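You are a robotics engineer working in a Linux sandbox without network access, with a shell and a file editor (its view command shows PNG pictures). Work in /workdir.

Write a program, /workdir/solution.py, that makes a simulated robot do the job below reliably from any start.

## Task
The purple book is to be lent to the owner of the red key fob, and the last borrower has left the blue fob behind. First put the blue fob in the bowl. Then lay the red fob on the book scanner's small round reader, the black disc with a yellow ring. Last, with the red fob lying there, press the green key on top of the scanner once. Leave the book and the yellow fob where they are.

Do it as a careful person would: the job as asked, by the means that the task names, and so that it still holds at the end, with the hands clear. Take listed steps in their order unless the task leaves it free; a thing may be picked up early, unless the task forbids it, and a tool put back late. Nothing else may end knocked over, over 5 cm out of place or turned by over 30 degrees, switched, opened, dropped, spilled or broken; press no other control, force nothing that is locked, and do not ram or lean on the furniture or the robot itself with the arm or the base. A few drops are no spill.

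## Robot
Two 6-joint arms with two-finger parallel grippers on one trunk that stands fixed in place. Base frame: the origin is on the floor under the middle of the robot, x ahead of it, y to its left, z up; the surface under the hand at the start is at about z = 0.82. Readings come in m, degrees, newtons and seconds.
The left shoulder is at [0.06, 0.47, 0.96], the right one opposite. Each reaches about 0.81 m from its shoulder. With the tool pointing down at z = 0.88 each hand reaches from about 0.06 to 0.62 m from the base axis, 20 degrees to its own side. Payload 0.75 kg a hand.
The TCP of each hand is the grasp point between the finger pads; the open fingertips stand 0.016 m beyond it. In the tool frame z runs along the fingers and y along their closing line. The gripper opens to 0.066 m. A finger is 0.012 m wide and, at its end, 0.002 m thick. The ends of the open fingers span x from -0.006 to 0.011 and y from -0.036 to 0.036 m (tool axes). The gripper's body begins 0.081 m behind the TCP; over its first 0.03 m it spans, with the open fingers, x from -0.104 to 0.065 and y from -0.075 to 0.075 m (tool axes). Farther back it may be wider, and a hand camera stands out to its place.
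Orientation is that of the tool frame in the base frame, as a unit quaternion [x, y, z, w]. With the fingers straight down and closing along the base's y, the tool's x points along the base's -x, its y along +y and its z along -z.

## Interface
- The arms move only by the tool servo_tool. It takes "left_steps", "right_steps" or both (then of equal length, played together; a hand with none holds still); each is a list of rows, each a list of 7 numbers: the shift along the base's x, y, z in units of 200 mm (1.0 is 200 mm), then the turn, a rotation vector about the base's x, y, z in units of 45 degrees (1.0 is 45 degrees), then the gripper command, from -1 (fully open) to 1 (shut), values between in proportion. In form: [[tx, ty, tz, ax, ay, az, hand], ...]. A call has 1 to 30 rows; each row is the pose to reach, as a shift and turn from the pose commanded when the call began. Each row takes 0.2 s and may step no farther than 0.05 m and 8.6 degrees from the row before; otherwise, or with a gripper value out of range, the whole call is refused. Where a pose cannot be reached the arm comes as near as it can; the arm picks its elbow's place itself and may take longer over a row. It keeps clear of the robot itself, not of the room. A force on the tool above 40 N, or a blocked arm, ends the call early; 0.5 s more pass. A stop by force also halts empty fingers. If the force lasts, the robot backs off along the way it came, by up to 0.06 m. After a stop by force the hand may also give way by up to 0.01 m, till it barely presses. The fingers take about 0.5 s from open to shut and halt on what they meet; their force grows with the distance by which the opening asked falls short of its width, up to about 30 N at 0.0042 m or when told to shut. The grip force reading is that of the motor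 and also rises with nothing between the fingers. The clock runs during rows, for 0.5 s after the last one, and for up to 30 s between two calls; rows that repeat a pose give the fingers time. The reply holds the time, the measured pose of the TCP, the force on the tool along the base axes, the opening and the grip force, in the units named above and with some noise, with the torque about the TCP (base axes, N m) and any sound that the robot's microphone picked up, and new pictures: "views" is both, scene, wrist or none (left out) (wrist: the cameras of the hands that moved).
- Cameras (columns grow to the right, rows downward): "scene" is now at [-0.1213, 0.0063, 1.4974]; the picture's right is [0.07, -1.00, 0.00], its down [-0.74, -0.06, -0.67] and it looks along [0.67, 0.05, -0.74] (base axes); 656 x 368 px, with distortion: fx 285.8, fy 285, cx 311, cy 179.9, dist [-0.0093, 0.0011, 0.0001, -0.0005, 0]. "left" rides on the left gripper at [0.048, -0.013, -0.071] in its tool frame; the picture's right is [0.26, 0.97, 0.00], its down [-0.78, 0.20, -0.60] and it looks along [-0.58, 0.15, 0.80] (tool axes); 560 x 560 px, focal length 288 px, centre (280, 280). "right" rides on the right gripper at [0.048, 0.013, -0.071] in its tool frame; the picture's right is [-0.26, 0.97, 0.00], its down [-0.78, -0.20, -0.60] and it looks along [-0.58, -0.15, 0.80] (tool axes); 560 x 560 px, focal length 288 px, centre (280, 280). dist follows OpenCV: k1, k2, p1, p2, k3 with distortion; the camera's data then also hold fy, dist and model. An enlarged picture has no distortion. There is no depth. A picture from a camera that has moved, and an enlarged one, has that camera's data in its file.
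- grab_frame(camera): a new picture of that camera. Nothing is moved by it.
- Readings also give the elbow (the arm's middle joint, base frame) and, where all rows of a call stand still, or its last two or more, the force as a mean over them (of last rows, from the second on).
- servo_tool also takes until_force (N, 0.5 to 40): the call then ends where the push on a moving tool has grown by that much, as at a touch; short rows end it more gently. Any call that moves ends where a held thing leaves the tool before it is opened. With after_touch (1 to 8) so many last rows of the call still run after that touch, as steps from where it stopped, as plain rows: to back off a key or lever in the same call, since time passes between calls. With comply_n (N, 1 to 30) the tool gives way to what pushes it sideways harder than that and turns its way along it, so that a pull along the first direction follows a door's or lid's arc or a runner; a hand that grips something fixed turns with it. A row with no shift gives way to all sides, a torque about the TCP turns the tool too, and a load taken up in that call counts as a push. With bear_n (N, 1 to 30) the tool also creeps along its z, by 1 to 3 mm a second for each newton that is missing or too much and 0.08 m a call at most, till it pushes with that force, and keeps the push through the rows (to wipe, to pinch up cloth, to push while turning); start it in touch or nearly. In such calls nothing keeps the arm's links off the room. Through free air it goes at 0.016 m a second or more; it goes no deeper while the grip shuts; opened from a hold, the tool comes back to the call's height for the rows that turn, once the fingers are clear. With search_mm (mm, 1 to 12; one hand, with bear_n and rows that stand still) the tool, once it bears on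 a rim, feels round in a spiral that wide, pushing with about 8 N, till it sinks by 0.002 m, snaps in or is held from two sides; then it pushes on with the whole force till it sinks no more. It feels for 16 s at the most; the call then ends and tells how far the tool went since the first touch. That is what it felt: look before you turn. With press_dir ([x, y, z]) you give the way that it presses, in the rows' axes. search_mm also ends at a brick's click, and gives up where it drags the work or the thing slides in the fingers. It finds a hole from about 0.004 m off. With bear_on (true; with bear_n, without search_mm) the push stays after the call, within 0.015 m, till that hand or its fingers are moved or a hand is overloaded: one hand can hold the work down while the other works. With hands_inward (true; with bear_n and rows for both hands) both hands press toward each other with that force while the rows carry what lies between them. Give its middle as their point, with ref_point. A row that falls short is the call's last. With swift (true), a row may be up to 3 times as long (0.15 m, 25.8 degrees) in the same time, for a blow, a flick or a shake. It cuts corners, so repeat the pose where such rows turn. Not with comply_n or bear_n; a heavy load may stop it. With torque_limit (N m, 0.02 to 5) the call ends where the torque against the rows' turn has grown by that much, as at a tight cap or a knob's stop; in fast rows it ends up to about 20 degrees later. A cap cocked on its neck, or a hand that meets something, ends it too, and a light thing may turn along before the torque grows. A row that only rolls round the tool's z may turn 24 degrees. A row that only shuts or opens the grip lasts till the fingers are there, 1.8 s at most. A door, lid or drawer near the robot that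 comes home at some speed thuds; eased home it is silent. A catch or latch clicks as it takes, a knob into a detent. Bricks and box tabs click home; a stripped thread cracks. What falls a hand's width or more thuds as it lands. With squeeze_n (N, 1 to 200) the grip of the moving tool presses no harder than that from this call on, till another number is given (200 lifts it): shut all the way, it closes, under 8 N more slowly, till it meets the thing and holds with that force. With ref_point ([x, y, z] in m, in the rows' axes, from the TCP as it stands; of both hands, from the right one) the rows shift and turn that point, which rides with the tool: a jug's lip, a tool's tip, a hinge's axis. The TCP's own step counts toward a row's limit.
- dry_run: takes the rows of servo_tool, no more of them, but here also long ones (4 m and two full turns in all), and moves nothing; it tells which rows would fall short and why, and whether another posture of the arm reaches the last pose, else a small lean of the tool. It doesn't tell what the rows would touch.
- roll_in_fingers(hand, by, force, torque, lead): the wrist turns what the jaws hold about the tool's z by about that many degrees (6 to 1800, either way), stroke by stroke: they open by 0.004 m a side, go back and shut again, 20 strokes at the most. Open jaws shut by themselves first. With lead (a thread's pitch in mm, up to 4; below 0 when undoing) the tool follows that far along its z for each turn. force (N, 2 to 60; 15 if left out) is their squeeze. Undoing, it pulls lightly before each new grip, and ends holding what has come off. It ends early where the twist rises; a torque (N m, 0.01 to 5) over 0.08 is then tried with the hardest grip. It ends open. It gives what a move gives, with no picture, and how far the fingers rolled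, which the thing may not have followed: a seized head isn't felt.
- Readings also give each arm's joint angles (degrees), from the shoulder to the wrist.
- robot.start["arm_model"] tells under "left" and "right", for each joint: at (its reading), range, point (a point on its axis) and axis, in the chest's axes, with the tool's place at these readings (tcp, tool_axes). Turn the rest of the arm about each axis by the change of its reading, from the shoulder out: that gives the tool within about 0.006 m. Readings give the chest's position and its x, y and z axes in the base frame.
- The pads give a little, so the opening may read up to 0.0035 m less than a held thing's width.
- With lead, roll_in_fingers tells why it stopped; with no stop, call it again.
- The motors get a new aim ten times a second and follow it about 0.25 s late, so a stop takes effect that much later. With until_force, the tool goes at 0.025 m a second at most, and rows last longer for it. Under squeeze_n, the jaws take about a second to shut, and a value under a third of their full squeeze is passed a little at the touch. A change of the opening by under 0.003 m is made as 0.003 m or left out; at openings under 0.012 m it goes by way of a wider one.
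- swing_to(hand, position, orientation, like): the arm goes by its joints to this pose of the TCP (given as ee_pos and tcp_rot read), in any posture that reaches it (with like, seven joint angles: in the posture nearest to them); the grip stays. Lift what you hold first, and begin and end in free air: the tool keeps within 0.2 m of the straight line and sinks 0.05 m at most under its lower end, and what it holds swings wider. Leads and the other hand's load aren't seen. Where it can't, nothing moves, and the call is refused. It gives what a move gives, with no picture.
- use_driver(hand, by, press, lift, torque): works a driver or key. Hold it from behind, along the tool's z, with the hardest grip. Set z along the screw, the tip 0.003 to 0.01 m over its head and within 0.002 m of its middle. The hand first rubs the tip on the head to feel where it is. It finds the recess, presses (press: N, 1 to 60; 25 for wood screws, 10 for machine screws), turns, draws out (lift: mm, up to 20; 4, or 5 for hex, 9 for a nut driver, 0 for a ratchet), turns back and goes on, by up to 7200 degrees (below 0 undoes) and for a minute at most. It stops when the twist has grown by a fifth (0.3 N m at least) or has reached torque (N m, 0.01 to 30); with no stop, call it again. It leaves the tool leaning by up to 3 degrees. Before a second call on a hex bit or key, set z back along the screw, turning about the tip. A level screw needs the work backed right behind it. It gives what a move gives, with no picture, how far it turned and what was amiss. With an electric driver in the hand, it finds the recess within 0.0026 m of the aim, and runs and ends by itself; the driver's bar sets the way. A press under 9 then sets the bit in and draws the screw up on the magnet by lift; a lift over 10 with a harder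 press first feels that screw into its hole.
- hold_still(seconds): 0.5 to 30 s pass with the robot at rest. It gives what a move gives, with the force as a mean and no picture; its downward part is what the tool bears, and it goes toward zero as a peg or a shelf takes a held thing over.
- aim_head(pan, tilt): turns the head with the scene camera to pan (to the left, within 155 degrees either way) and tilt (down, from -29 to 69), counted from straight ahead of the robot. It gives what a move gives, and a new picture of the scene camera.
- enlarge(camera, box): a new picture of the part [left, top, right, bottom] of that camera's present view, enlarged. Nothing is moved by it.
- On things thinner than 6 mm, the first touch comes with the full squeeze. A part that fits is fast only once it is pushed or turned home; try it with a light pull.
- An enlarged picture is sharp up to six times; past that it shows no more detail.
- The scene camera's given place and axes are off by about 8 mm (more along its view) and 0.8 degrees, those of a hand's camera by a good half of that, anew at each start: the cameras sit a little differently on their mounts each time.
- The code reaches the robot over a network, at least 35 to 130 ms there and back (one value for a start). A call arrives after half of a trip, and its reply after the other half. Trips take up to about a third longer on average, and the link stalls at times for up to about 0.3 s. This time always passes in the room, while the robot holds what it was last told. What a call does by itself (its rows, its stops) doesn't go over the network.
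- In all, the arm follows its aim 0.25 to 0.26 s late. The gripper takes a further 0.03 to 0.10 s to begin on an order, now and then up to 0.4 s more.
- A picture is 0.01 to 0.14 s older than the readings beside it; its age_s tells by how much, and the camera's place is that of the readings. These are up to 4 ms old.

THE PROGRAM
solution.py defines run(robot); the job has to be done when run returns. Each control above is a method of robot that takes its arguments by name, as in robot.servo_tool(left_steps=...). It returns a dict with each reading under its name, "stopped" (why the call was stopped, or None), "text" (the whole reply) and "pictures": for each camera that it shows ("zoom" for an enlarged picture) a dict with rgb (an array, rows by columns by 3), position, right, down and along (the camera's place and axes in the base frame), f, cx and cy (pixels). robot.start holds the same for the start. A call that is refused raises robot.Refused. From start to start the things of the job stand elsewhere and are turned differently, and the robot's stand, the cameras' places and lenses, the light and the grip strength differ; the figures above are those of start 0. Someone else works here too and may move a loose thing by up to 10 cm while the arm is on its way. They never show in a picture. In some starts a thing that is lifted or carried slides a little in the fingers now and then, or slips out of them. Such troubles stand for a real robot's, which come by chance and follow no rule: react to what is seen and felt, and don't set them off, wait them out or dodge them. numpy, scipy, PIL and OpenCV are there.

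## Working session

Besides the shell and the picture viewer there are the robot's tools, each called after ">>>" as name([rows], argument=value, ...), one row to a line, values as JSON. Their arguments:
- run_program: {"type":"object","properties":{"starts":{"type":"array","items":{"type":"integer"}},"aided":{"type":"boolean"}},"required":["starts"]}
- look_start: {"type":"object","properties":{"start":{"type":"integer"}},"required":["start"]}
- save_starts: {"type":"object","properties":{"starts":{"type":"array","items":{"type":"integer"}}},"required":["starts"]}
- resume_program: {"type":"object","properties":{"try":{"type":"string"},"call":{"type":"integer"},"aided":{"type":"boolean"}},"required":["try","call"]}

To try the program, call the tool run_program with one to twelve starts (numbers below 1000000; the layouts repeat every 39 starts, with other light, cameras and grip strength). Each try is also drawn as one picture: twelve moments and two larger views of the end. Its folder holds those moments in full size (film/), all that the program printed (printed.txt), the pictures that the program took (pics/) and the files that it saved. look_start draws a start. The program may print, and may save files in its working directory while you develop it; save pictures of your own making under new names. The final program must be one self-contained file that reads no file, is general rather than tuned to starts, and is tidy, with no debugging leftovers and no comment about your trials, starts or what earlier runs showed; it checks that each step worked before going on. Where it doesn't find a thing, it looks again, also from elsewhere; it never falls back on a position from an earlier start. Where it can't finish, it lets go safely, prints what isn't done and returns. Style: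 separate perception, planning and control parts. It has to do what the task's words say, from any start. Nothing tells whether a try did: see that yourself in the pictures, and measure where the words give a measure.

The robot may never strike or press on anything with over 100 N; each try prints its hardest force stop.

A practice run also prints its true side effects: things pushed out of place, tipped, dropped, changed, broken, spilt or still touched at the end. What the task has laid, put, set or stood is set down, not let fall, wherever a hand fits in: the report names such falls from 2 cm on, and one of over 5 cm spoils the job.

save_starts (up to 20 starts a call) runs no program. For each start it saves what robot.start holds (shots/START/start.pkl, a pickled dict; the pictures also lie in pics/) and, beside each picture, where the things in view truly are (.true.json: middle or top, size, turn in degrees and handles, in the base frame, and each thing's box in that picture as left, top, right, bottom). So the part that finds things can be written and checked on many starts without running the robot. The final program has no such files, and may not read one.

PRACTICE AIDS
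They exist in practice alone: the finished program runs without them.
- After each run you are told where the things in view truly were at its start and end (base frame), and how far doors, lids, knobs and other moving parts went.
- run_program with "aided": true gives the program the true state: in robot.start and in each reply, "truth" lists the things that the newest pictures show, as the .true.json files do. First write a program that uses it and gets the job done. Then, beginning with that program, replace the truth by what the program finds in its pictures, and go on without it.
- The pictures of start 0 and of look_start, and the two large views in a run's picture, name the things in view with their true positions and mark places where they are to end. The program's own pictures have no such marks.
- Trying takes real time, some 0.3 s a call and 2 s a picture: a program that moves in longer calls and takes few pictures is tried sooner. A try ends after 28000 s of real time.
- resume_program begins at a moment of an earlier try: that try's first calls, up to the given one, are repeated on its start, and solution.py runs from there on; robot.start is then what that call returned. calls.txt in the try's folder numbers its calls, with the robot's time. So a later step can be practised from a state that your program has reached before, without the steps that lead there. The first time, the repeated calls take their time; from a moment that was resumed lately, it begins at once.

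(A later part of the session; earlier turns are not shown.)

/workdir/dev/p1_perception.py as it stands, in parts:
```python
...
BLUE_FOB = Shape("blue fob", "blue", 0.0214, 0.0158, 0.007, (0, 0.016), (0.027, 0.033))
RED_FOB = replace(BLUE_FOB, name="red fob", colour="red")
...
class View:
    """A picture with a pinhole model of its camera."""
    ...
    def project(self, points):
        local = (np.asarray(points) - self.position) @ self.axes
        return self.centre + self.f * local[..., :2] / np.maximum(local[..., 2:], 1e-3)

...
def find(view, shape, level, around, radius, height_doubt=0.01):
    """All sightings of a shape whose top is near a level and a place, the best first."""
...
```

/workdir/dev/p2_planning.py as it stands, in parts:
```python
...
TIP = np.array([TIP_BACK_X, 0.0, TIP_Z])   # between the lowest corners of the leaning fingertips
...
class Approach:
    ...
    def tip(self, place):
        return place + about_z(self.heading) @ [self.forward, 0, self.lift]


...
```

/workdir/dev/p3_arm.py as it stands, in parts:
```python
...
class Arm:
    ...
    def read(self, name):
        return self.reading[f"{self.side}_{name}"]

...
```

>>> run_program(starts=[4,5,6,7,8,9,10,11,12,13,14,15], aided=true)

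```text
start 4: the program ran to its end; ended at 160 s after 115 calls; force stops 0; side effects: none; picture: runs/009_start4/film.png
truly, at the start (base frame, m): library fob middle [0.44, -0.06, 0.839], turned -90.0 degrees; cereal bowl middle [0.592, -0.188, 0.854], turned -134.0 degrees; library fob middle [0.324, -0.116, 0.824], turned -68.0 degrees; book scanner fob reader top [0.44, -0.06, 0.835], turned -90.0 degrees; book scanner lend key middle [0.533, 0.11, 0.936], slid to -0.0 (shut 0.0, open 0.004); book scanner return key middle [0.533, 0.05, 0.936], slid to -0.0 (shut 0.0, open 0.004); library fob middle [0.33, -0.34, 0.824], turned -50.0 degrees; book middle [0.498, 0.235, 0.851], turned 90.0 degrees
truly, at the end (base frame, m): library fob middle [0.587, -0.186, 0.832], turned -90.0 degrees; cereal bowl middle [0.587, -0.187, 0.854], turned -136.0 degrees; library fob middle [0.439, -0.061, 0.839], turned -78.0 degrees; book scanner fob reader top [0.44, -0.06, 0.835], turned -90.0 degrees; book scanner lend key middle [0.533, 0.11, 0.936], slid to -0.0 (shut 0.0, open 0.004); library fob middle [0.33, -0.34, 0.824], turned -50.0 degrees; book middle [0.498, 0.235, 0.851], turned 90.0 degrees; book middle [0.4, 0.7, 0.835], turned -89.0 degrees
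truly, parts that move: book scanner lend key slides from 0 (shut) to 4 (open) mm: -0 at the start, -0 to 4 on the way, -0 at the end; book scanner return key slides from 0 (shut) to 4 (open) mm: -0 at the start, -0 to -0 on the way, -0 at the end
Setback: the red fob is not where it was
   !! 106 servo_tool None ['heard: click']
slip True

start 5: the program ran to its end; ended at 151 s after 96 calls; force stops 0; side effects: none; picture: runs/009_start5/film.png
truly, at the start (base frame, m): library fob middle [0.49, -0.01, 0.839], turned -90.0 degrees; cereal bowl middle [0.657, -0.132, 0.854], turned -156.0 degrees; library fob middle [0.37, -0.056, 0.824], turned 4.0 degrees; book scanner fob reader top [0.49, -0.01, 0.835], turned -90.0 degrees; book scanner lend key middle [0.583, 0.16, 0.936], slid to -0.0 (shut 0.0, open 0.004); library fob middle [0.38, -0.29, 0.824], turned -50.0 degrees; book scanner return key middle [0.583, 0.1, 0.936], slid to -0.0 (shut 0.0, open 0.004)
truly, at the end (base frame, m): library fob middle [0.667, -0.125, 0.832], turned -82.0 degrees; cereal bowl middle [0.657, -0.131, 0.854], turned -154.0 degrees; library fob middle [0.488, -0.009, 0.839], turned -30.0 degrees; book scanner fob reader top [0.49, -0.01, 0.835], turned -90.0 degrees; book scanner lend key middle [0.583, 0.16, 0.936], slid to -0.0 (shut 0.0, open 0.004); library fob middle [0.38, -0.29, 0.824], turned -50.0 degrees; book middle [0.548, 0.285, 0.851], turned 90.0 degrees
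truly, parts that move: book scanner lend key slides from 0 (shut) to 4 (open) mm: -0 at the start, -0 to 4 on the way, -0 at the end; book scanner return key slides from 0 (shut) to 4 (open) mm: -0 at the start, -0 to -0 on the way, -0 at the end
   !! 87 servo_tool None ['heard: click']
slip True

start 6: the program ran to its end; ended at 155 s after 113 calls; force stops 0; side effects: none; picture: runs/009_start6/film.png
truly, at the start (base frame, m): library fob middle [0.44, -0.06, 0.839], turned -90.0 degrees; cereal bowl middle [0.447, -0.188, 0.854], turned 163.0 degrees; library fob middle [0.293, -0.107, 0.824], turned 44.0 degrees; book scanner fob reader top [0.44, -0.06, 0.835], turned -90.0 degrees; book scanner lend key middle [0.533, 0.11, 0.936], slid to -0.0 (shut 0.0, open 0.004); book scanner return key middle [0.533, 0.05, 0.936], slid to -0.0 (shut 0.0, open 0.004); library fob middle [0.33, -0.34, 0.824], turned -50.0 degrees; book middle [0.498, 0.235, 0.851], turned 90.0 degrees
truly, at the end (base frame, m): library fob middle [0.444, -0.187, 0.832], turned -101.0 degrees; cereal bowl middle [0.444, -0.187, 0.854], turned 161.0 degrees; library fob middle [0.439, -0.057, 0.839], turned 71.0 degrees; book scanner fob reader top [0.44, -0.06, 0.835], turned -90.0 degrees; book scanner lend key middle [0.533, 0.11, 0.936], slid to -0.0 (shut 0.0, open 0.004); library fob middle [0.33, -0.34, 0.824], turned -50.0 degrees; book middle [0.498, 0.235, 0.851], turned 90.0 degrees; book middle [0.4, 0.7, 0.835], turned -89.0 degrees
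truly, parts that move: book scanner lend key slides from 0 (shut) to 4 (open) mm: -0 at the start, -0 to 4 on the way, -0 at the end; book scanner return key slides from 0 (shut) to 4 (open) mm: -0 at the start, -0 to -0 on the way, -0 at the end
Setback: the bowl is not where it was
   !! 104 servo_tool None ['heard: click']
slip True

start 7: the program ran to its end; ended at 170 s after 111 calls; force stops 0; side effects: none; picture: runs/009_start7/film.png
truly, at the start (base frame, m): library fob middle [0.44, -0.01, 0.839], turned -90.0 degrees; cereal bowl middle [0.519, -0.157, 0.854], turned -106.0 degrees; library fob middle [0.331, -0.065, 0.824], turned -18.0 degrees; book scanner fob reader top [0.44, -0.01, 0.835], turned -90.0 degrees; book scanner lend key middle [0.533, 0.16, 0.936], slid to -0.0 (shut 0.0, open 0.004); book scanner return key middle [0.533, 0.1, 0.936], slid to -0.0 (shut 0.0, open 0.004); library fob middle [0.33, -0.29, 0.824], turned -50.0 degrees; book middle [0.498, 0.285, 0.851], turned 90.0 degrees
truly, at the end (base frame, m): library fob middle [0.527, -0.161, 0.832], turned -110.0 degrees; cereal bowl middle [0.517, -0.158, 0.854], turned -105.0 degrees; library fob middle [0.437, -0.011, 0.839], turned 122.0 degrees; book scanner fob reader top [0.44, -0.01, 0.835], turned -90.0 degrees; book scanner lend key middle [0.533, 0.16, 0.936], slid to -0.0 (shut 0.0, open 0.004); library fob middle [0.33, -0.29, 0.824], turned -50.0 degrees; book middle [0.498, 0.285, 0.851], turned 90.0 degrees; book scanner return key middle [0.533, 0.1, 0.936], slid to -0.0 (shut 0.0, open 0.004)
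truly, parts that move: book scanner lend key slides from 0 (shut) to 4 (open) mm: -0 at the start, -0 to 4 on the way, -0 at the end; book scanner return key slides from 0 (shut) to 4 (open) mm: -0 at the start, -0 to -0 on the way, -0 at the end
Setback: the red fob is not where it was
   !! 102 servo_tool None ['heard: click']
slip True

start 8: the program ran to its end; ended at 80 s after 51 calls; force stops 0; side effects: fob was dropped, not set down; library fob was let fall 8 cm into its place; picture: runs/009_start8/film.png
truly, at the start (base frame, m): library fob middle [0.54, -0.01, 0.839], turned -90.0 degrees; cereal bowl middle [0.558, -0.132, 0.854], turned -74.0 degrees; library fob middle [0.411, -0.031, 0.824], turned 164.0 degrees; book scanner fob reader top [0.54, -0.01, 0.835], turned -90.0 degrees; book scanner lend key middle [0.633, 0.16, 0.936], slid to -0.0 (shut 0.0, open 0.004); library fob middle [0.43, -0.29, 0.824], turned -50.0 degrees; book scanner return key middle [0.633, 0.1, 0.936], slid to -0.0 (shut 0.0, open 0.004)
truly, at the end (base frame, m): library fob middle [0.853, 0.082, 0.825], turned 48.0 degrees; cereal bowl middle [0.558, -0.132, 0.854], turned -74.0 degrees; library fob middle [0.411, -0.031, 0.824], turned 164.0 degrees; book scanner fob reader top [0.54, -0.01, 0.835], turned -90.0 degrees; book scanner lend key middle [0.633, 0.16, 0.936], slid to -0.0 (shut 0.0, open 0.004); library fob middle [0.43, -0.29, 0.824], turned -50.0 degrees; book middle [0.598, 0.285, 0.851], turned 90.0 degrees
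truly, parts that move: book scanner lend key slides from 0 (shut) to 4 (open) mm: -0 at the start, -0 to -0 on the way, -0 at the end; book scanner return key slides from 0 (shut) to 4 (open) mm: -0 at the start, -0 to -0 on the way, -0 at the end
   !! 26 servo_tool stopped in row 7 (right hand): the held thing left the tool; the commanded pose is now the measured one ['stopped in row 7 (right hand): the held thing left the tool; the commanded pose is now the measured one']
Setback: the right arm stopped: stopped in row 7 (right hand): the held thing left the tool; the commanded pose is now the measured one
Setback: the right hand cannot reach [0.85 0.1  0.82]
Setback: the right hand cannot reach [0.85 0.1  0.82]
Setback: the right hand cannot reach [0.85 0.1  0.82]
Setback: the right hand cannot reach [0.85 0.1  0.82]
Setback: the right hand cannot reach [0.85 0.1  0.82]
Setback: the right hand cannot reach [0.85 0.1  0.82]
Setback: the right hand cannot reach [0.85 0.1  0.82]
Setback: the right hand cannot reach [0.85 0.1  0.82]
Setback: the right hand cannot reach [0.85 0.1  0.82]
Setback: the right hand cannot reach [0.85 0.1  0.82]
Setback: the right hand cannot reach [0.85 0.1  0.82]
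Not done: put the blue fob in the bowl.
Not done: lay the red fob on the reader.
Not done: press the green key.

start 9: the program ran to its end; ended at 197 s after 131 calls; force stops 0; side effects: none; picture: runs/009_start9/film.png
truly, at the start (base frame, m): library fob middle [0.44, -0.01, 0.839], turned -90.0 degrees; cereal bowl middle [0.595, -0.132, 0.854], turned 55.0 degrees; library fob middle [0.331, -0.071, 0.824], turned -161.0 degrees; book scanner fob reader top [0.44, -0.01, 0.835], turned -90.0 degrees; book scanner lend key middle [0.533, 0.16, 0.936], slid to -0.0 (shut 0.0, open 0.004); book scanner return key middle [0.533, 0.1, 0.936], slid to -0.0 (shut 0.0, open 0.004); library fob middle [0.33, -0.29, 0.824], turned -50.0 degrees; book middle [0.498, 0.285, 0.851], turned 90.0 degrees
truly, at the end (base frame, m): library fob middle [0.602, -0.132, 0.832], turned -87.0 degrees; cereal bowl middle [0.593, -0.133, 0.854], turned 52.0 degrees; library fob middle [0.44, -0.01, 0.839], turned -65.0 degrees; book scanner fob reader top [0.44, -0.01, 0.835], turned -90.0 degrees; book scanner lend key middle [0.533, 0.16, 0.936], slid to -0.0 (shut 0.0, open 0.004); library fob middle [0.33, -0.29, 0.824], turned -50.0 degrees; book middle [0.498, 0.285, 0.851], turned 90.0 degrees; book scanner return key middle [0.533, 0.1, 0.936], slid to -0.0 (shut 0.0, open 0.004)
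truly, parts that move: book scanner lend key slides from 0 (shut) to 4 (open) mm: -0 at the start, -0 to 3.8 on the way, -0 at the end; book scanner return key slides from 0 (shut) to 4 (open) mm: -0 at the start, -0 to -0 on the way, -0 at the end
   !! 60 servo_tool stopped in row 14 (right hand): the held thing left the tool; the commanded pose is now the measured one ['stopped in row 14 (right hand): the held thing left the tool; the commanded pose is now the measured one']
Setback: the right arm stopped: stopped in row 14 (right hand): the held thing left the tool; the commanded pose is now the measured one
Setback: the red fob is not where it was
   !! 122 servo_tool None ['heard: click']
slip True

start 10: the program ran to its end; ended at 147 s after 100 calls; force stops 0; side effects: none; picture: runs/009_start10/film.png
truly, at the start (base frame, m): library fob middle [0.44, -0.06, 0.839], turned -90.0 degrees; cereal bowl middle [0.504, -0.208, 0.854], turned 93.0 degrees; library fob middle [0.34, -0.111, 0.824], turned -29.0 degrees; book scanner fob reader top [0.44, -0.06, 0.835], turned -90.0 degrees; book scanner lend key middle [0.533, 0.11, 0.936], slid to -0.0 (shut 0.0, open 0.004); book scanner return key middle [0.533, 0.05, 0.936], slid to -0.0 (shut 0.0, open 0.004); library fob middle [0.33, -0.34, 0.824], turned -50.0 degrees; book middle [0.498, 0.235, 0.851], turned 90.0 degrees
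truly, at the end (base frame, m): library fob middle [0.505, -0.213, 0.832], turned -109.0 degrees; cereal bowl middle [0.503, -0.21, 0.854], turned 93.0 degrees; library fob middle [0.441, -0.059, 0.839], turned 80.0 degrees; book scanner fob reader top [0.44, -0.06, 0.835], turned -90.0 degrees; book scanner lend key middle [0.533, 0.11, 0.936], slid to -0.0 (shut 0.0, open 0.004); library fob middle [0.33, -0.34, 0.824], turned -50.0 degrees; book middle [0.498, 0.235, 0.851], turned 90.0 degrees; book middle [0.4, 0.7, 0.835], turned -89.0 degrees
truly, parts that move: book scanner lend key slides from 0 (shut) to 4 (open) mm: -0 at the start, -0 to 4 on the way, -0 at the end; book scanner return key slides from 0 (shut) to 4 (open) mm: -0 at the start, -0 to -0 on the way, -0 at the end
   !! 91 servo_tool None ['heard: click']
slip True

start 11: the program ran to its end; ended at 180 s after 114 calls; force stops 0; side effects: none; picture: runs/009_start11/film.png
truly, at the start (base frame, m): library fob middle [0.44, -0.01, 0.839], turned -90.0 degrees; cereal bowl middle [0.595, -0.139, 0.854], turned -79.0 degrees; library fob middle [0.349, -0.041, 0.824], turned -25.0 degrees; book scanner fob reader top [0.44, -0.01, 0.835], turned -90.0 degrees; book scanner lend key middle [0.533, 0.16, 0.936], slid to -0.0 (shut 0.0, open 0.004); book scanner return key middle [0.533, 0.1, 0.936], slid to -0.0 (shut 0.0, open 0.004); library fob middle [0.33, -0.29, 0.824], turned -50.0 degrees; book middle [0.498, 0.285, 0.851], turned 90.0 degrees
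truly, at the end (base frame, m): library fob middle [0.598, -0.134, 0.832], turned -72.0 degrees; cereal bowl middle [0.595, -0.139, 0.854], turned -79.0 degrees; library fob middle [0.439, -0.009, 0.839], turned 108.0 degrees; book scanner fob reader top [0.44, -0.01, 0.835], turned -90.0 degrees; book scanner lend key middle [0.533, 0.16, 0.936], slid to -0.0 (shut 0.0, open 0.004); library fob middle [0.33, -0.29, 0.824], turned -50.0 degrees; book middle [0.498, 0.285, 0.851], turned 90.0 degrees; book scanner return key middle [0.533, 0.1, 0.936], slid to -0.0 (shut 0.0, open 0.004)
truly, parts that move: book scanner lend key slides from 0 (shut) to 4 (open) mm: -0 at the start, -0 to 4 on the way, -0 at the end; book scanner return key slides from 0 (shut) to 4 (open) mm: -0 at the start, -0 to -0 on the way, -0 at the end
Setback: the red fob is not where it was
   !! 105 servo_tool None ['heard: click']
slip True

start 12: the program ran to its end; ended at 163 s after 106 calls; force stops 0; side effects: fob was dropped, not set down; library fob was let fall 10 cm into its place; picture: runs/009_start12/film.png
truly, at the start (base frame, m): library fob middle [0.435, -0.019, 0.839], turned 77.0 degrees; cereal bowl middle [0.503, -0.137, 0.854], turned -88.0 degrees; library fob middle [0.342, -0.057, 0.824], turned -26.0 degrees; book scanner fob reader top [0.44, -0.01, 0.835], turned -90.0 degrees; book scanner lend key middle [0.533, 0.16, 0.936], slid to -0.0 (shut 0.0, open 0.004); book scanner return key middle [0.533, 0.1, 0.936], slid to -0.0 (shut 0.0, open 0.004); book middle [0.498, 0.285, 0.851], turned 90.0 degrees; library fob middle [0.33, -0.29, 0.824], turned -50.0 degrees
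truly, at the end (base frame, m): library fob middle [0.491, -0.141, 0.833], turned -72.0 degrees; cereal bowl middle [0.503, -0.137, 0.854], turned -88.0 degrees; library fob middle [0.441, -0.011, 0.839], turned -23.0 degrees; book scanner fob reader top [0.44, -0.01, 0.835], turned -90.0 degrees; book scanner lend key middle [0.533, 0.16, 0.936], slid to -0.0 (shut 0.0, open 0.004); library fob middle [0.33, -0.29, 0.824], turned -50.0 degrees; book middle [0.498, 0.285, 0.851], turned 90.0 degrees; book scanner return key middle [0.533, 0.1, 0.936], slid to -0.0 (shut 0.0, open 0.004); book middle [0.4, 0.75, 0.835], turned -89.0 degrees
truly, parts that move: book scanner lend key slides from 0 (shut) to 4 (open) mm: -0 at the start, -0 to 4 on the way, -0 at the end; book scanner return key slides from 0 (shut) to 4 (open) mm: -0 at the start, -0 to -0 on the way, -0 at the end
   !! 29 servo_tool stopped in row 3 (right hand): the held thing left the tool; the commanded pose is now the measured one ['stopped in row 3 (right hand): the held thing left the tool; the commanded pose is now the measured one']
Setback: the right arm stopped: stopped in row 3 (right hand): the held thing left the tool; the commanded pose is now the measured one
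   !! 97 servo_tool None ['heard: click']
slip True

start 13: the program ran to its end; ended at 154 s after 108 calls; force stops 0; side effects: none; picture: runs/009_start13/film.png
truly, at the start (base frame, m): library fob middle [0.448, -0.013, 0.839], turned 18.0 degrees; cereal bowl middle [0.514, -0.135, 0.854], turned 7.0 degrees; library fob middle [0.334, -0.032, 0.824], turned 20.0 degrees; book scanner fob reader top [0.44, -0.01, 0.835], turned -90.0 degrees; book scanner lend key middle [0.533, 0.16, 0.936], slid to -0.0 (shut 0.0, open 0.004); book scanner return key middle [0.533, 0.1, 0.936], slid to -0.0 (shut 0.0, open 0.004); library fob middle [0.33, -0.29, 0.824], turned -50.0 degrees; book middle [0.498, 0.285, 0.851], turned 90.0 degrees
truly, at the end (base frame, m): library fob middle [0.519, -0.137, 0.832], turned 0.0 degrees; cereal bowl middle [0.516, -0.139, 0.854], turned 8.0 degrees; library fob middle [0.441, -0.008, 0.839], turned -19.0 degrees; book scanner fob reader top [0.44, -0.01, 0.835], turned -90.0 degrees; book scanner lend key middle [0.533, 0.16, 0.936], slid to -0.0 (shut 0.0, open 0.004); library fob middle [0.33, -0.29, 0.824], turned -50.0 degrees; book middle [0.498, 0.285, 0.851], turned 90.0 degrees; book scanner return key middle [0.533, 0.1, 0.936], slid to -0.0 (shut 0.0, open 0.004); book middle [0.4, 0.75, 0.835], turned -89.0 degrees
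truly, parts that move: book scanner lend key slides from 0 (shut) to 4 (open) mm: -0 at the start, -0 to 4 on the way, -0 at the end; book scanner return key slides from 0 (shut) to 4 (open) mm: -0 at the start, -0 to -0 on the way, -0 at the end
   !! 99 servo_tool None ['heard: click']
slip True

start 14: the program ran to its end; ended at 159 s after 103 calls; force stops 0; side effects: none; picture: runs/009_start14/film.png
truly, at the start (base frame, m): library fob middle [0.431, -0.012, 0.839], turned 176.0 degrees; cereal bowl middle [0.49, -0.145, 0.854], turned 94.0 degrees; library fob middle [0.342, -0.069, 0.824], turned -128.0 degrees; book scanner fob reader top [0.44, -0.01, 0.835], turned -90.0 degrees; book scanner lend key middle [0.533, 0.16, 0.936], slid to -0.0 (shut 0.0, open 0.004); book scanner return key middle [0.533, 0.1, 0.936], slid to -0.0 (shut 0.0, open 0.004); library fob middle [0.33, -0.29, 0.824], turned -50.0 degrees; book middle [0.498, 0.285, 0.851], turned 90.0 degrees
truly, at the end (base frame, m): library fob middle [0.489, -0.148, 0.832], turned 165.0 degrees; cereal bowl middle [0.488, -0.148, 0.854], turned 96.0 degrees; library fob middle [0.439, -0.011, 0.839], turned -75.0 degrees; book scanner fob reader top [0.44, -0.01, 0.835], turned -90.0 degrees; book scanner lend key middle [0.533, 0.16, 0.936], slid to -0.0 (shut 0.0, open 0.004); library fob middle [0.33, -0.29, 0.824], turned -50.0 degrees; book middle [0.498, 0.285, 0.851], turned 90.0 degrees; book scanner return key middle [0.533, 0.1, 0.936], slid to -0.0 (shut 0.0, open 0.004)
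truly, parts that move: book scanner lend key slides from 0 (shut) to 4 (open) mm: -0 at the start, -0 to 4 on the way, -0 at the end; book scanner return key slides from 0 (shut) to 4 (open) mm: -0 at the start, -0 to -0 on the way, -0 at the end
   !! 94 servo_tool None ['heard: click']
slip True

start 15: the program ran to its end; ended at 139 s after 101 calls; force stops 0; side effects: none; picture: runs/009_start15/film.png
truly, at the start (base frame, m): library fob middle [0.44, -0.06, 0.839], turned -90.0 degrees; cereal bowl middle [0.53, -0.172, 0.854], turned 96.0 degrees; library fob middle [0.338, -0.111, 0.824], turned 37.0 degrees; book scanner fob reader top [0.44, -0.06, 0.835], turned -90.0 degrees; book scanner lend key middle [0.533, 0.11, 0.936], slid to -0.0 (shut 0.0, open 0.004); book scanner return key middle [0.533, 0.05, 0.936], slid to -0.0 (shut 0.0, open 0.004); library fob middle [0.33, -0.34, 0.824], turned -50.0 degrees; book middle [0.498, 0.235, 0.851], turned 90.0 degrees
truly, at the end (base frame, m): library fob middle [0.53, -0.171, 0.832], turned -111.0 degrees; cereal bowl middle [0.53, -0.172, 0.854], turned 97.0 degrees; library fob middle [0.439, -0.059, 0.839], turned 83.0 degrees; book scanner fob reader top [0.44, -0.06, 0.835], turned -90.0 degrees; book scanner lend key middle [0.533, 0.11, 0.936], slid to -0.0 (shut 0.0, open 0.004); library fob middle [0.33, -0.34, 0.824], turned -50.0 degrees; book middle [0.498, 0.235, 0.851], turned 90.0 degrees; book middle [0.4, 0.7, 0.835], turned -89.0 degrees
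truly, parts that move: book scanner lend key slides from 0 (shut) to 4 (open) mm: -0 at the start, -0 to 4 on the way, -0 at the end; book scanner return key slides from 0 (shut) to 4 (open) mm: -0 at the start, -0 to -0 on the way, -0 at the end
   !! 92 servo_tool None ['heard: click']
slip True
```

```bash
cd /workdir; python3 dev/summ.py runs/009*; for s in 8 12 9; do echo == $s; grep -n -B16 -A3 '!!.*left the tool' runs/009_start$s/trace.txt | cut -c1-200; done
```

```text
009_start10 o:+2.3/12N/4/w32 h:-2.6/12N/6 o:+0.8/12N/4/w32 h:+2.0/6N/3 K:-2.4/13N/6 | R [-5.4, -3.6, -1.6] 0.74 L [0.6, -1.0, 3.6] 0.55 | q3 42.0 F 32 {'rea': 0.65, 'blu': 0.85, 'bow': 0.6, 'red': 0.89, 'gre': 0.92}
009_start11 o:-1.5/11N/5/w32 o:-2.7/12N/5/w32 h:+0.8/7N/3 K:-2.5/14N/4 | R [2.0, -1.4, -0.2] 0.78 L [-7.6, 2.0, 1.2] 0.56 | q3 42.0 F 35 {'rea': 0.65, 'blu': 0.93, 'bow': 0.72, 'red': 0.9, 'gre': 0.88}
009_start12 o:-2.6/10N/5/w32 o:-1.2/13N/4/w32 h:-3.2/10N/6 K:-2.4/11N/4 | R [1.4, -1.8, 1.6] 0.71 L [2.8, 0.4, -2.4] 0.53 | q3 47.0 F 27 {'rea': 0.67, 'blu': 0.89, 'bow': 0.71, 'red': 0.88, 'gre': 0.86}
009_start13 o:-3.3/11N/5/w33 h:-2.9/10N/6 o:+0.2/12N/4/w32 h:-0.5/9N/5 K:-2.8/12N/4 | R [0.2, 1.6, -7.6] 0.79 L [2.4, 2.2, -1.6] 0.58 | q3 40.0 F 33 {'rea': 0.57, 'blu': 0.93, 'bow': 0.72, 'red': 0.82, 'gre': 0.85}
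009_start14 o:-1.8/12N/4/w32 h:-4.1/12N/7 o:+0.9/12N/4/w32 h:-2.8/9N/5 K:-1.1/11N/3 | R [0.4, 2.0, 4.6] 0.75 L [6.8, -1.2, -5.0] 0.51 | q3 41.0 F 31 {'rea': 0.6, 'blu': 0.92, 'bow': 0.69, 'red': 0.86, 'gre': 0.89}
009_start15 o:-2.2/13N/5/w32 h:-4.4/12N/7 o:+1.9/14N/4/w32 h:-3.5/12N/6 K:-2.0/11N/4 | R [1.4, -9.2, 2.6] 0.75 L [-6.4, 2.2, 3.2] 0.64 | q3 49.0 F 25 {'rea': 0.64, 'blu': 0.88, 'bow': 0.67, 'red': 0.89, 'gre': 0.9}
009_start4 o:-0.3/9N/4/w32 h:-2.4/9N/7 o:-3.1/23N/6/w32 h:-3.5/10N/6 K:-2.6/12N/4 | R [3.2, -1.4, -3.4] 0.71 L [5.2, 4.0, -1.6] 0.61 | q3 55.0 F 27 {'rea': 0.61, 'blu': 0.88, 'bow': 0.75, 'red': 0.85, 'gre': 0.96}
009_start5 o:+4.1/14N/5/w32 o:+0.0/7N/4/w32 h:-0.9/-1N/3 K:-1.7/10N/3 | R [-3.6, 4.2, 3.6] 0.55 L [3.8, 0.4, -8.8] 0.68 | q3 35.0 F 34 {'rea': 0.57, 'blu': 0.93, 'bow': 0.64, 'red': 0.82, 'gre': 0.89}
009_start6 o:-1.3/13N/5/w32 h:-3.5/12N/6 o:-2.5/20N/6/w32 h:-3.4/11N/6 K:-1.7/10N/4 | R [-6.2, -3.6, 3.2] 0.78 L [-4.6, -3.6, 0.8] 0.59 | q3 44.0 F 28 {'rea': 0.57, 'blu': 0.85, 'bow': 0.58, 'red': 0.88, 'gre': 0.96}
009_start7 o:-1.6/9N/5/w32 h:-3.7/8N/7 o:-2.3/13N/5/w32 h:-1.4/-1N/3 K:-2.0/13N/4 | R [-6.2, 0.6, -0.8] 0.73 L [-5.2, 2.2, 0.4] 0.48 | q3 37.0 F 31 {'rea': 0.62, 'blu': 0.9, 'bow': 0.68, 'red': 0.85, 'gre': 0.82}
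009_start8 o:-1.6/9N/4/w32 | R [-5.0, -2.0, 5.2] 0.67 L | q3 42.0 F 36 {'rea': 1, 'blu': 0.89}
009_start9 o:-1.8/12N/5/w32 h:-3.9/8N/6 o:-1.7/12N/6/w32 o:-0.0/12N/4/w32 h:+2.1/-1N/3 K:-1.6/10N/4 | R [-0.8, -0.4, 3.6] 0.81 L [0.8, 1.6, 0.6] 0.53 | q3 43.0 F 28 {'rea': 0.75, 'blu': 0.86, 'bow': 0.69, 'red': 0.85, 'gre': 0.82}
== 8
28-   sight blue fob: [ 0.5403 -0.0138  0.8422] yaw 180 sup 0.89
29->> move [ 0.5364 -0.0143  0.8507] 0.003
30-   17 r 33.3 tip [ 0.5355 -0.0168  0.848 ] q [  51   52   52  -29   53 -125] dq [ 0.2 -0.2 -0.4  0.9  2.8 -1.1] F [-9.6, -10.0, 2.7] w 0.0521 0.1
31- look 18 right tip [ 0.5356 -0.0168  0.848 ] mount [-5.  -2.   5.2] 0.67
32-   sight blue fob: [ 0.5404 -0.0135  0.8418] yaw 180 sup 0.89
33->> move [ 0.5364 -0.014   0.8403]
34-   19 r 35.1 tip [ 0.5368 -0.0155  0.8386] q [  51   53   52  -30   52 -123] dq [ 0.2 -0.2 -1.   0.9  2.8 -0.9] F [3.3, 5.8, 5.2] w 0.0521 0.0
35->> touch_down 0.8362977379916927
36-   20 r 36.0 tip [ 0.5366 -0.0158  0.8359] q [  51   53   52  -30   52 -123] dq [ 0.2 -0.1 -1.   0.8  2.9 -0.7] F [4.5, 5.2, 5.3] w 0.0521 0.0
37-   21 r 37.0 tip [ 0.5367 -0.0153  0.835 ] q [  51   53   52  -30   52 -123] dq [ 0.3 -0.3 -0.9  0.7  2.8 -0.8] F [3.2, 5.3, 7.1] w 0.0521 0.0
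38-   22 r 37.9 tip [ 0.5368 -0.0152  0.8347] q [  51   53   53  -30   51 -123] dq [ 0.3 -0.5 -0.9  0.5  2.9 -0.9] F [6.3, 11.4, 9.1] w 0.0521 0.1
39-   23 r 38.9 tip [ 0.5368 -0.0152  0.8348] q [  51   53   53  -31   51 -123] dq [ 0.3 -0.2 -0.4  0.1  2.1 -0.4] F [-7.0, -6.4, 4.1] w 0.0521 0.3
40-   24 r 40.5 tip [ 0.5373 -0.0163  0.8348] q [  51   53   53  -30   51 -123] dq [ 0.2 -0.3 -0.4  0.4  2.3 -0.8] F [-2.7, -1.8, 4.1] w 0.0319 32.6
41-   25 r 41.8 tip [ 0.537  -0.0183  0.8601] q [  51   52   49  -28   56 -126] dq [ 0.2  3.  -1.1  0.5  3.3 -0.8] F [7.4, 10.8, -5.8] w 0.0319 32.5
42-   plan Approach(heading=0, lean=30, opening=0.0419, cost=np.float64(0.914082512860303), forward=0.006, lift=0.0)
43->> travel right [ 0.5628 -0.1357  0.928 ]
44:   !! 26 servo_tool stopped in row 7 (right hand): the held thing left the tool; the commanded pose is now the measured one ['stopped in row 7 (right hand): the held thing left the tool; the comman
45-   26 r 44.4 tip [ 0.5548 -0.0929  0.9284] q [  44   39   58  -24   59 -130] dq [ 0.1  2.1 -1.5  0.7  3.5 -1. ] F [-3.5, -2.7, 0.1] w 0.0 21.2
46->> survey
47-   27 r 45.8 tip [ 0.556  -0.0933  0.9798] q [  44   39   49  -22   69 -135] dq [ 0.1  1.9 -0.5  0.3  2.7 -0.3] F [-15.3, -14.9, -8.1] w 0.0 20.5
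== 12
33->> move [ 0.4284 -0.0213  0.8391]
34-   19 r 35.0 tip [ 0.4266 -0.0215  0.8388] q [  59   44   65  -25   62 -106] dq [-0.2 -0.3 -0.7  0.9  2.4 -1.1] F [1.6, 3.0, 6.1] w 0.052 0.1
35->> touch_down 0.8350871624662566
36-   20 r 36.0 tip [ 0.4265 -0.0213  0.8356] q [  59   44   65  -25   61 -106] dq [-0.2 -0.2 -0.7  0.9  2.4 -0.9] F [2.4, 3.1, 4.8] w 0.052 0.0
37-   21 r 37.0 tip [ 0.4263 -0.0215  0.8328] q [  59   45   65  -25   61 -105] dq [-0.2 -0.1 -0.8  1.   2.6 -1. ] F [-3.5, -5.2, 6.3] w 0.0519 0.0
38-   22 r 37.9 tip [ 0.4266 -0.0208  0.8326] q [  59   45   65  -25   61 -105] dq [-0.2 -0.3 -1.   1.2  2.7 -1.1] F [0.6, 2.1, 7.8] w 0.0517 0.0
39-   23 r 38.9 tip [ 0.427  -0.0203  0.8325] q [  59   45   65  -26   61 -105] dq [-0.2 -0.4 -1.1  1.   2.9 -1.1] F [-0.3, 0.6, 9.6] w 0.0514 0.0
40-   24 r 39.9 tip [ 0.4269 -0.0205  0.8326] q [  59   45   65  -26   61 -105] dq [-0.2 -0.  -0.8  0.8  2.3 -0.7] F [-5.8, -12.1, 3.0] w 0.0519 0.0
41-   25 r 41.4 tip [ 0.4269 -0.0201  0.8325] q [  59   45   65  -26   61 -105] dq [-0.1 -0.1 -0.7  0.7  2.1 -0.7] F [-5.0, -10.3, 3.0] w 0.0321 30.6
42-   26 r 42.6 tip [ 0.4268 -0.0189  0.8626] q [  59   43   62  -25   66 -107] dq [-0.1  2.8 -0.9  0.6  2.5 -0.6] F [1.0, -1.2, -7.7] w 0.0321 31.1
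43-   plan Approach(heading=-20, lean=25, opening=0.0421, cost=np.float64(0.7242371054188347), forward=0.006, lift=0.0)
44->> travel right [ 0.506  -0.1399  0.928 ]
45-   27 r 45.5 tip [ 0.5076 -0.1399  0.928 ] q [  45   34   66  -24   70 -109] dq [-0.1  2.8 -1.5  0.7  2.4 -1.2] F [15.8, 18.0, 1.2] w 0.0321 30.9
46- look 28 right tip [ 0.5077 -0.1403  0.9281] mount [ 1.8 -2.2  1.8] 0.7
47-   sight bowl: [ 0.4986 -0.136   0.8853] yaw 150 sup 0.71
48->> move [ 0.5042 -0.1381  0.9053] 0.003
49:   !! 29 servo_tool stopped in row 3 (right hand): the held thing left the tool; the commanded pose is now the measured one ['stopped in row 3 (right hand): the held thing left the tool; the comman
50-   29 r 48.0 tip [ 0.5029 -0.1385  0.9108] q [  45   34   69  -25   67 -107] dq [-0.2  1.9 -1.2  0.5  2.3 -1. ] F [-7.2, -7.8, -1.9] w 0.0 23.9
51->> survey
52-   30 r 49.6 tip [ 0.5038 -0.1388  0.986 ] q [  45   32   57  -23   80 -112] dq [-0.2  3.4 -1.2  0.   2.4 -0.5] F [-0.7, -1.5, -7.8] w 0.0 23.9
== 9
90-   49 r 75.1 tip [ 0.3237 -0.0657  0.8324] q [ 63  43  67 -14  84 -44] dq [-0.2 -0.8  0.8  1.1  0.7 -0.9] F [1.9, 4.8, 4.1] w 0.052 0.0
91- look 50 right tip [ 0.3236 -0.0658  0.8321] mount [ 0.  -0.8  4.2] 0.81
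92-   sight red fob: [ 0.3265 -0.069   0.8271] yaw 108 sup 0.88
93->> move [ 0.3251 -0.0653  0.8256]
94-   51 r 76.9 tip [ 0.3248 -0.0674  0.827 ] q [ 63  43  68 -15  84 -43] dq [-0.3 -1.   1.1  1.2  1.2 -0.7] F [-7.3, -13.0, 2.6] w 0.052 0.0
95->> touch_down 0.821550348112886
96-   52 r 77.9 tip [ 0.3254 -0.0662  0.8241] q [ 63  44  68 -15  83 -43] dq [-0.3 -0.9  0.9  1.2  1.  -0.6] F [-6.8, -11.3, 3.0] w 0.052 0.0
97-   53 r 78.9 tip [ 0.3257 -0.0654  0.8229] q [ 63  44  67 -15  83 -43] dq [-0.3 -0.9  0.7  1.3  1.2 -0.7] F [-4.4, -6.2, 4.6] w 0.052 0.0
98-   54 r 79.9 tip [ 0.3265 -0.0647  0.8211] q [ 63  44  67 -15  83 -43] dq [-0.3 -0.9  0.5  1.3  1.2 -1. ] F [-1.4, -0.6, 5.4] w 0.052 0.0
99-   55 r 80.9 tip [ 0.3263 -0.0646  0.82  ] q [ 63  44  68 -15  82 -43] dq [-0.3 -1.1  0.6  1.4  1.2 -1. ] F [-1.6, -0.1, 7.9] w 0.052 0.1
100-   56 r 81.9 tip [ 0.3266 -0.0646  0.8199] q [ 63  44  68 -15  82 -43] dq [-0.3 -1.4  0.6  1.2  1.3 -1. ] F [0.2, 1.8, 11.9] w 0.052 0.0
101-   57 r 82.9 tip [ 0.3266 -0.0646  0.82  ] q [ 63  44  68 -15  82 -43] dq [-0.3 -1.   0.8  1.2  0.7 -0.8] F [-4.0, -5.4, 5.3] w 0.052 0.6
102-   58 r 84.5 tip [ 0.3269 -0.0646  0.8208] q [ 63  44  68 -15  82 -43] dq [-0.2 -1.   0.6  1.   0.9 -0.8] F [1.8, 4.0, 6.6] w 0.0316 32.6
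103-   59 r 85.7 tip [ 0.3282 -0.0622  0.8513] q [ 63  42  64 -15  87 -44] dq [-0.3  1.9  0.5  1.3  0.9 -0.6] F [0.4, -0.1, -8.1] w 0.0316 32.9
104-   plan Approach(heading=30, lean=20, opening=0.041600000000000005, cost=np.float64(0.3695599033569404), forward=-0.004, lift=0.0)
105->> travel right [ 0.4312 -0.0108  0.885 ]
106:   !! 60 servo_tool stopped in row 14 (right hand): the held thing left the tool; the commanded pose is now the measured one ['stopped in row 14 (right hand): the held thing left the tool; the com
107-   60 r 89.5 tip [ 0.3962 -0.0276  0.8757] q [  57   40   63  -11   71 -119] dq [-0.3  1.   0.2  1.   1.1 -0.8] F [0.4, 0.2, -0.5] w 0.0 23.1
108->> survey
109-   61 r 91.2 tip [ 0.3973 -0.028   0.9892] q [  57   38   44  -11   91 -122] dq [-0.3  0.1  0.7  0.4  0.7  0.1] F [-5.7, -9.9, -2.0] w 0.0 23.3
```

View /workdir/runs/009_start8/film.png

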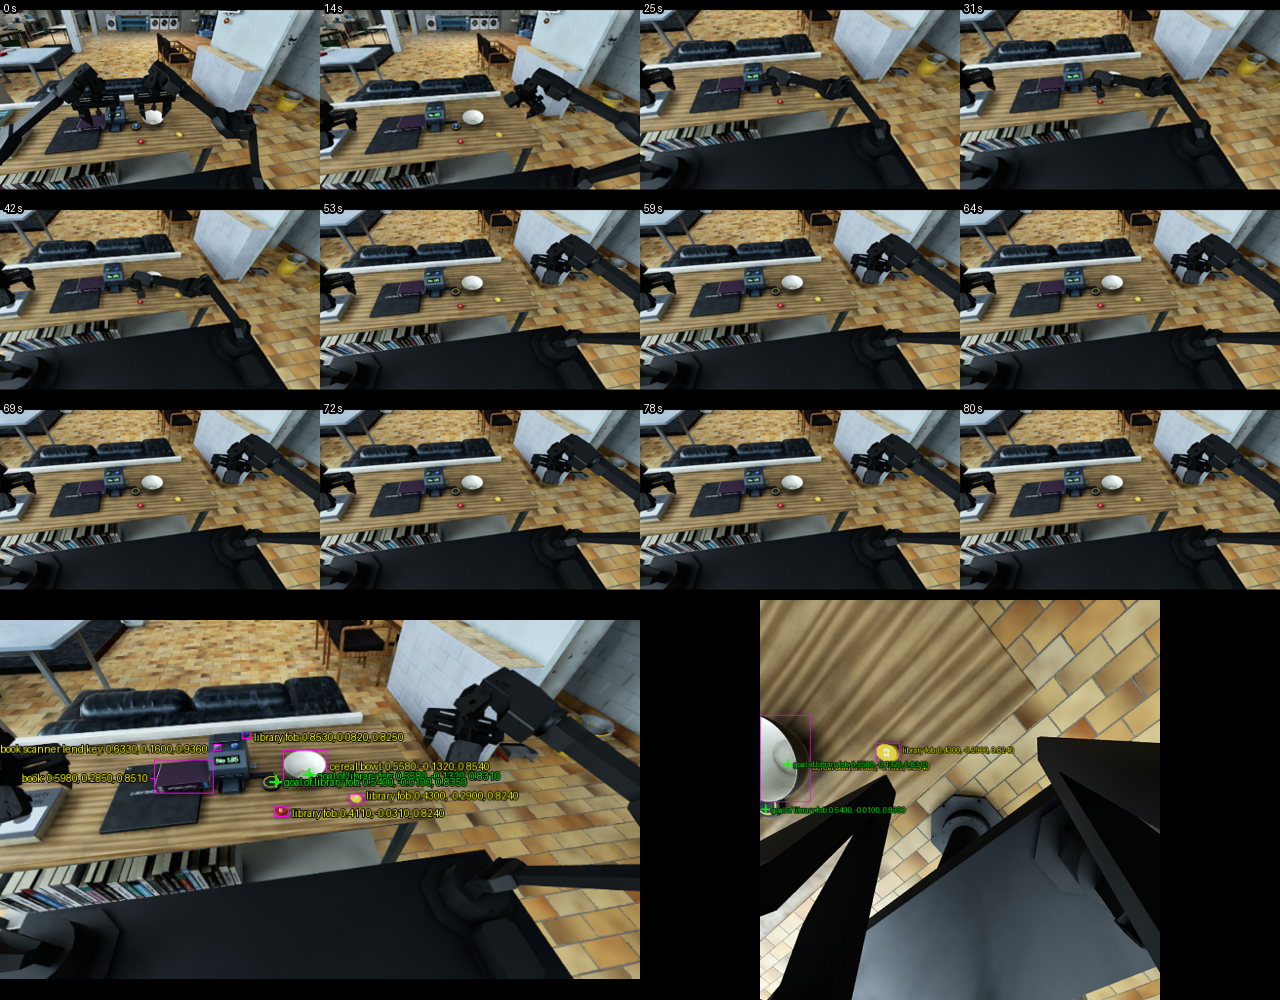

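```bash
cd /workdir; cat > /tmp/h.py <<'EOF'
import pickle,sys,glob,numpy as np
from PIL import Image,ImageDraw
exec(open('/workdir/dev/p1_perception.py').read());exec(open('/workdir/dev/p2_planning.py').read())
np.set_printoptions(precision=1,suppress=True,linewidth=200)
ims=[]
for d in sys.argv[1:]:
    L=pickle.load(open(d+'/log.pkl','rb'));row=[]
    for i,r in enumerate(L):
        if 'right' in r.get('pictures',{}) and 0.024<r['right_width']<0.05 and r['right_finger_force']>15:
            R=Rotation.from_quat(r['right_tcp_rot']).as_matrix();tip=np.array(r['right_ee_pos'])+R@TIP
            v=View(r['pictures']['right'],R@r['mount'])
            for sh in(BLUE_FOB,RED_FOB):
                s=find(v,sh,tip[2]+.0055,tip,.025)
                if s:
                    row.append(f"{r['clock']:.0f}s {sh.colour[0]} {(s[0].top-tip)@R*1e3} w{r['right_width']*1e3:.1f}")
                    c=v.project(tip);im=Image.fromarray(r['pictures']['right']['rgb']).crop((int(c[0]-90),int(c[1]-100),int(c[0]+90),int(c[1]+80)));ImageDraw.Draw(im).text((2,2),f"{d.split('start')[-1]} {r['clock']}",fill=(255,0,255));ims.append(np.array(im))
    print(d[-8:],' | '.join(row))
while len(ims)%10: ims.append(ims[0]*0)
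Image.fromarray(np.vstack([np.hstack(ims[i:i+10]) for i in range(0,len(ims),10)])).save('/tmp/m.png')
EOF
python3 /tmp/h.py runs/009_start* runs/008_start*
```

```text
_start10 44s b [ 4.7  0.3 -5.3] w32.0 | 46s b [ 4.8  0.4 -5.8] w32.0 | 87s r [ 5.5 -0.8 -4.5] w32.0 | 89s r [ 5.6 -0.9 -4.9] w32.0 | 91s r [ 5.7 -0.4 -4.7] w32.0
_start11 45s b [ 8.5 -0.  -2.8] w31.2 | 47s b [ 8.7  0.2 -3.4] w31.2 | 125s r [ 5.5  0.3 -5.1] w31.2 | 126s r [ 5.5  0.1 -5.2] w31.2 | 128s r [ 5.3  0.4 -5.5] w31.2
_start12 46s b [ 8.4  0.2 -3.7] w32.1 | 99s r [ 5.9 -0.6 -4.7] w31.8 | 101s r [ 6.4 -0.3 -5.7] w31.8 | 102s r [ 6.3 -0.4 -5.9] w31.8
_start13 53s b [ 7.  -0.5 -5. ] w32.8 | 55s b [ 7.2 -0.4 -5. ] w32.8 | 92s r [ 5.6 -0.5 -4.6] w32.0 | 93s r [ 5.6 -0.4 -4.1] w32.0 | 95s r [ 5.6 -0.5 -3.6] w32.0
_start14 51s b [ 7.4 -0.3 -4.5] w32.3 | 54s b [ 7.4 -0.4 -4.6] w32.3 | 100s r [ 8.9  0.2 -5.8] w32.3 | 102s r [ 8.5  0.2 -5.9] w32.3 | 104s r [ 9.1  0.4 -5.8] w32.3
_start15 43s b [ 6.6  0.1 -5.6] w32.3 | 45s b [ 6.3  0.2 -6.3] w32.3 | 83s r [ 6.1  0.1 -6. ] w32.3 | 85s r [ 6.5  0.3 -5.9] w32.1 | 86s r [ 7.   0.1 -6.8] w32.1
9_start4 43s b [ 7.7  0.4 -6.1] w32.4 | 44s b [ 7.5  0.2 -6. ] w32.4 | 102s r [ 7.3  0.3 -7.1] w32.4 | 104s r [ 7.7  0.1 -7.8] w32.4 | 106s r [ 7.7 -0.  -7.6] w32.4
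9_start5 45s b [ 5.7 -2.   1.7] w32.0 | 48s b [ 5.9 -2.2  1.5] w32.0 | 89s r [ 4.1  0.8 -5.8] w32.4 | 91s r [ 4.3  0.4 -5.9] w32.4 | 93s r [ 4.4  0.4 -6.2] w32.4
9_start6 47s b [ 6.8  0.7 -6.5] w32.0 | 49s b [ 6.8  0.7 -6.9] w32.0 | 52s b [ 6.8  0.5 -6.7] w32.0 | 53s b [ 6.9  0.8 -6.4] w32.0 | 93s r [ 7.   0.1 -6.6] w32.2 | 95s r [ 6.8  0.  -6.5] w32.2 | 96s r [ 7.4  0.  -6.7] w32.2
9_start7 46s b [ 8.3  0.7 -4.8] w32.3 | 48s b [ 8.6  0.5 -5. ] w32.3 | 115s r [ 5.  -0.7 -6.7] w32.0 | 117s r [ 5.1 -0.6 -7. ] w32.2 | 119s r [ 4.9 -0.5 -6.3] w32.0
9_start8 
9_start9 47s b [ 8.1  0.6 -5.4] w32.0 | 49s b [ 7.8  0.6 -5.5] w32.0 | 142s r [ 8.9 -0.2 -5.5] w32.0 | 144s r [ 8.4  0.1 -5.2] w32.0 | 146s r [ 8.7 -0.3 -5.3] w32.0
8_start0 42s b [ 7.7  0.6 -4.4] w31.6 | 44s b [ 8.   0.5 -4.6] w31.6 | 104s r [ 7.1 -0.8 -3.4] w32.1 | 106s r [ 6.6 -0.8 -2.5] w32.1 | 108s r [ 6.5 -1.  -2.5] w31.9
8_start1 45s b [ 7.1  0.3 -5.4] w31.9 | 47s b [ 7.1  0.4 -5.5] w32.3 | 86s r [ 7.   0.2 -6. ] w31.9 | 88s r [ 7.3  0.5 -6.8] w31.9 | 90s r [ 7.3  0.  -6.6] w31.9
8_start2 46s b [ 6.5  0.2 -4.3] w32.4 | 49s b [ 7.   0.6 -4.8] w32.4 | 117s r [ 7.6 -0.5 -2.3] w44.1 | 120s r [ 7.8 -0.3 -2.4] w44.1 | 122s r [ 7.4 -0.7 -1.5] w44.1
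8_start3 43s b [ 7.8  0.2 -3.3] w32.3 | 45s b [ 7.7  0.3 -3.3] w32.3 | 102s r [ 7.8  0.8 -4.5] w32.2 | 104s r [ 7.3  0.3 -3.5] w32.2 | 106s r [ 8.1  0.5 -4. ] w32.2
```

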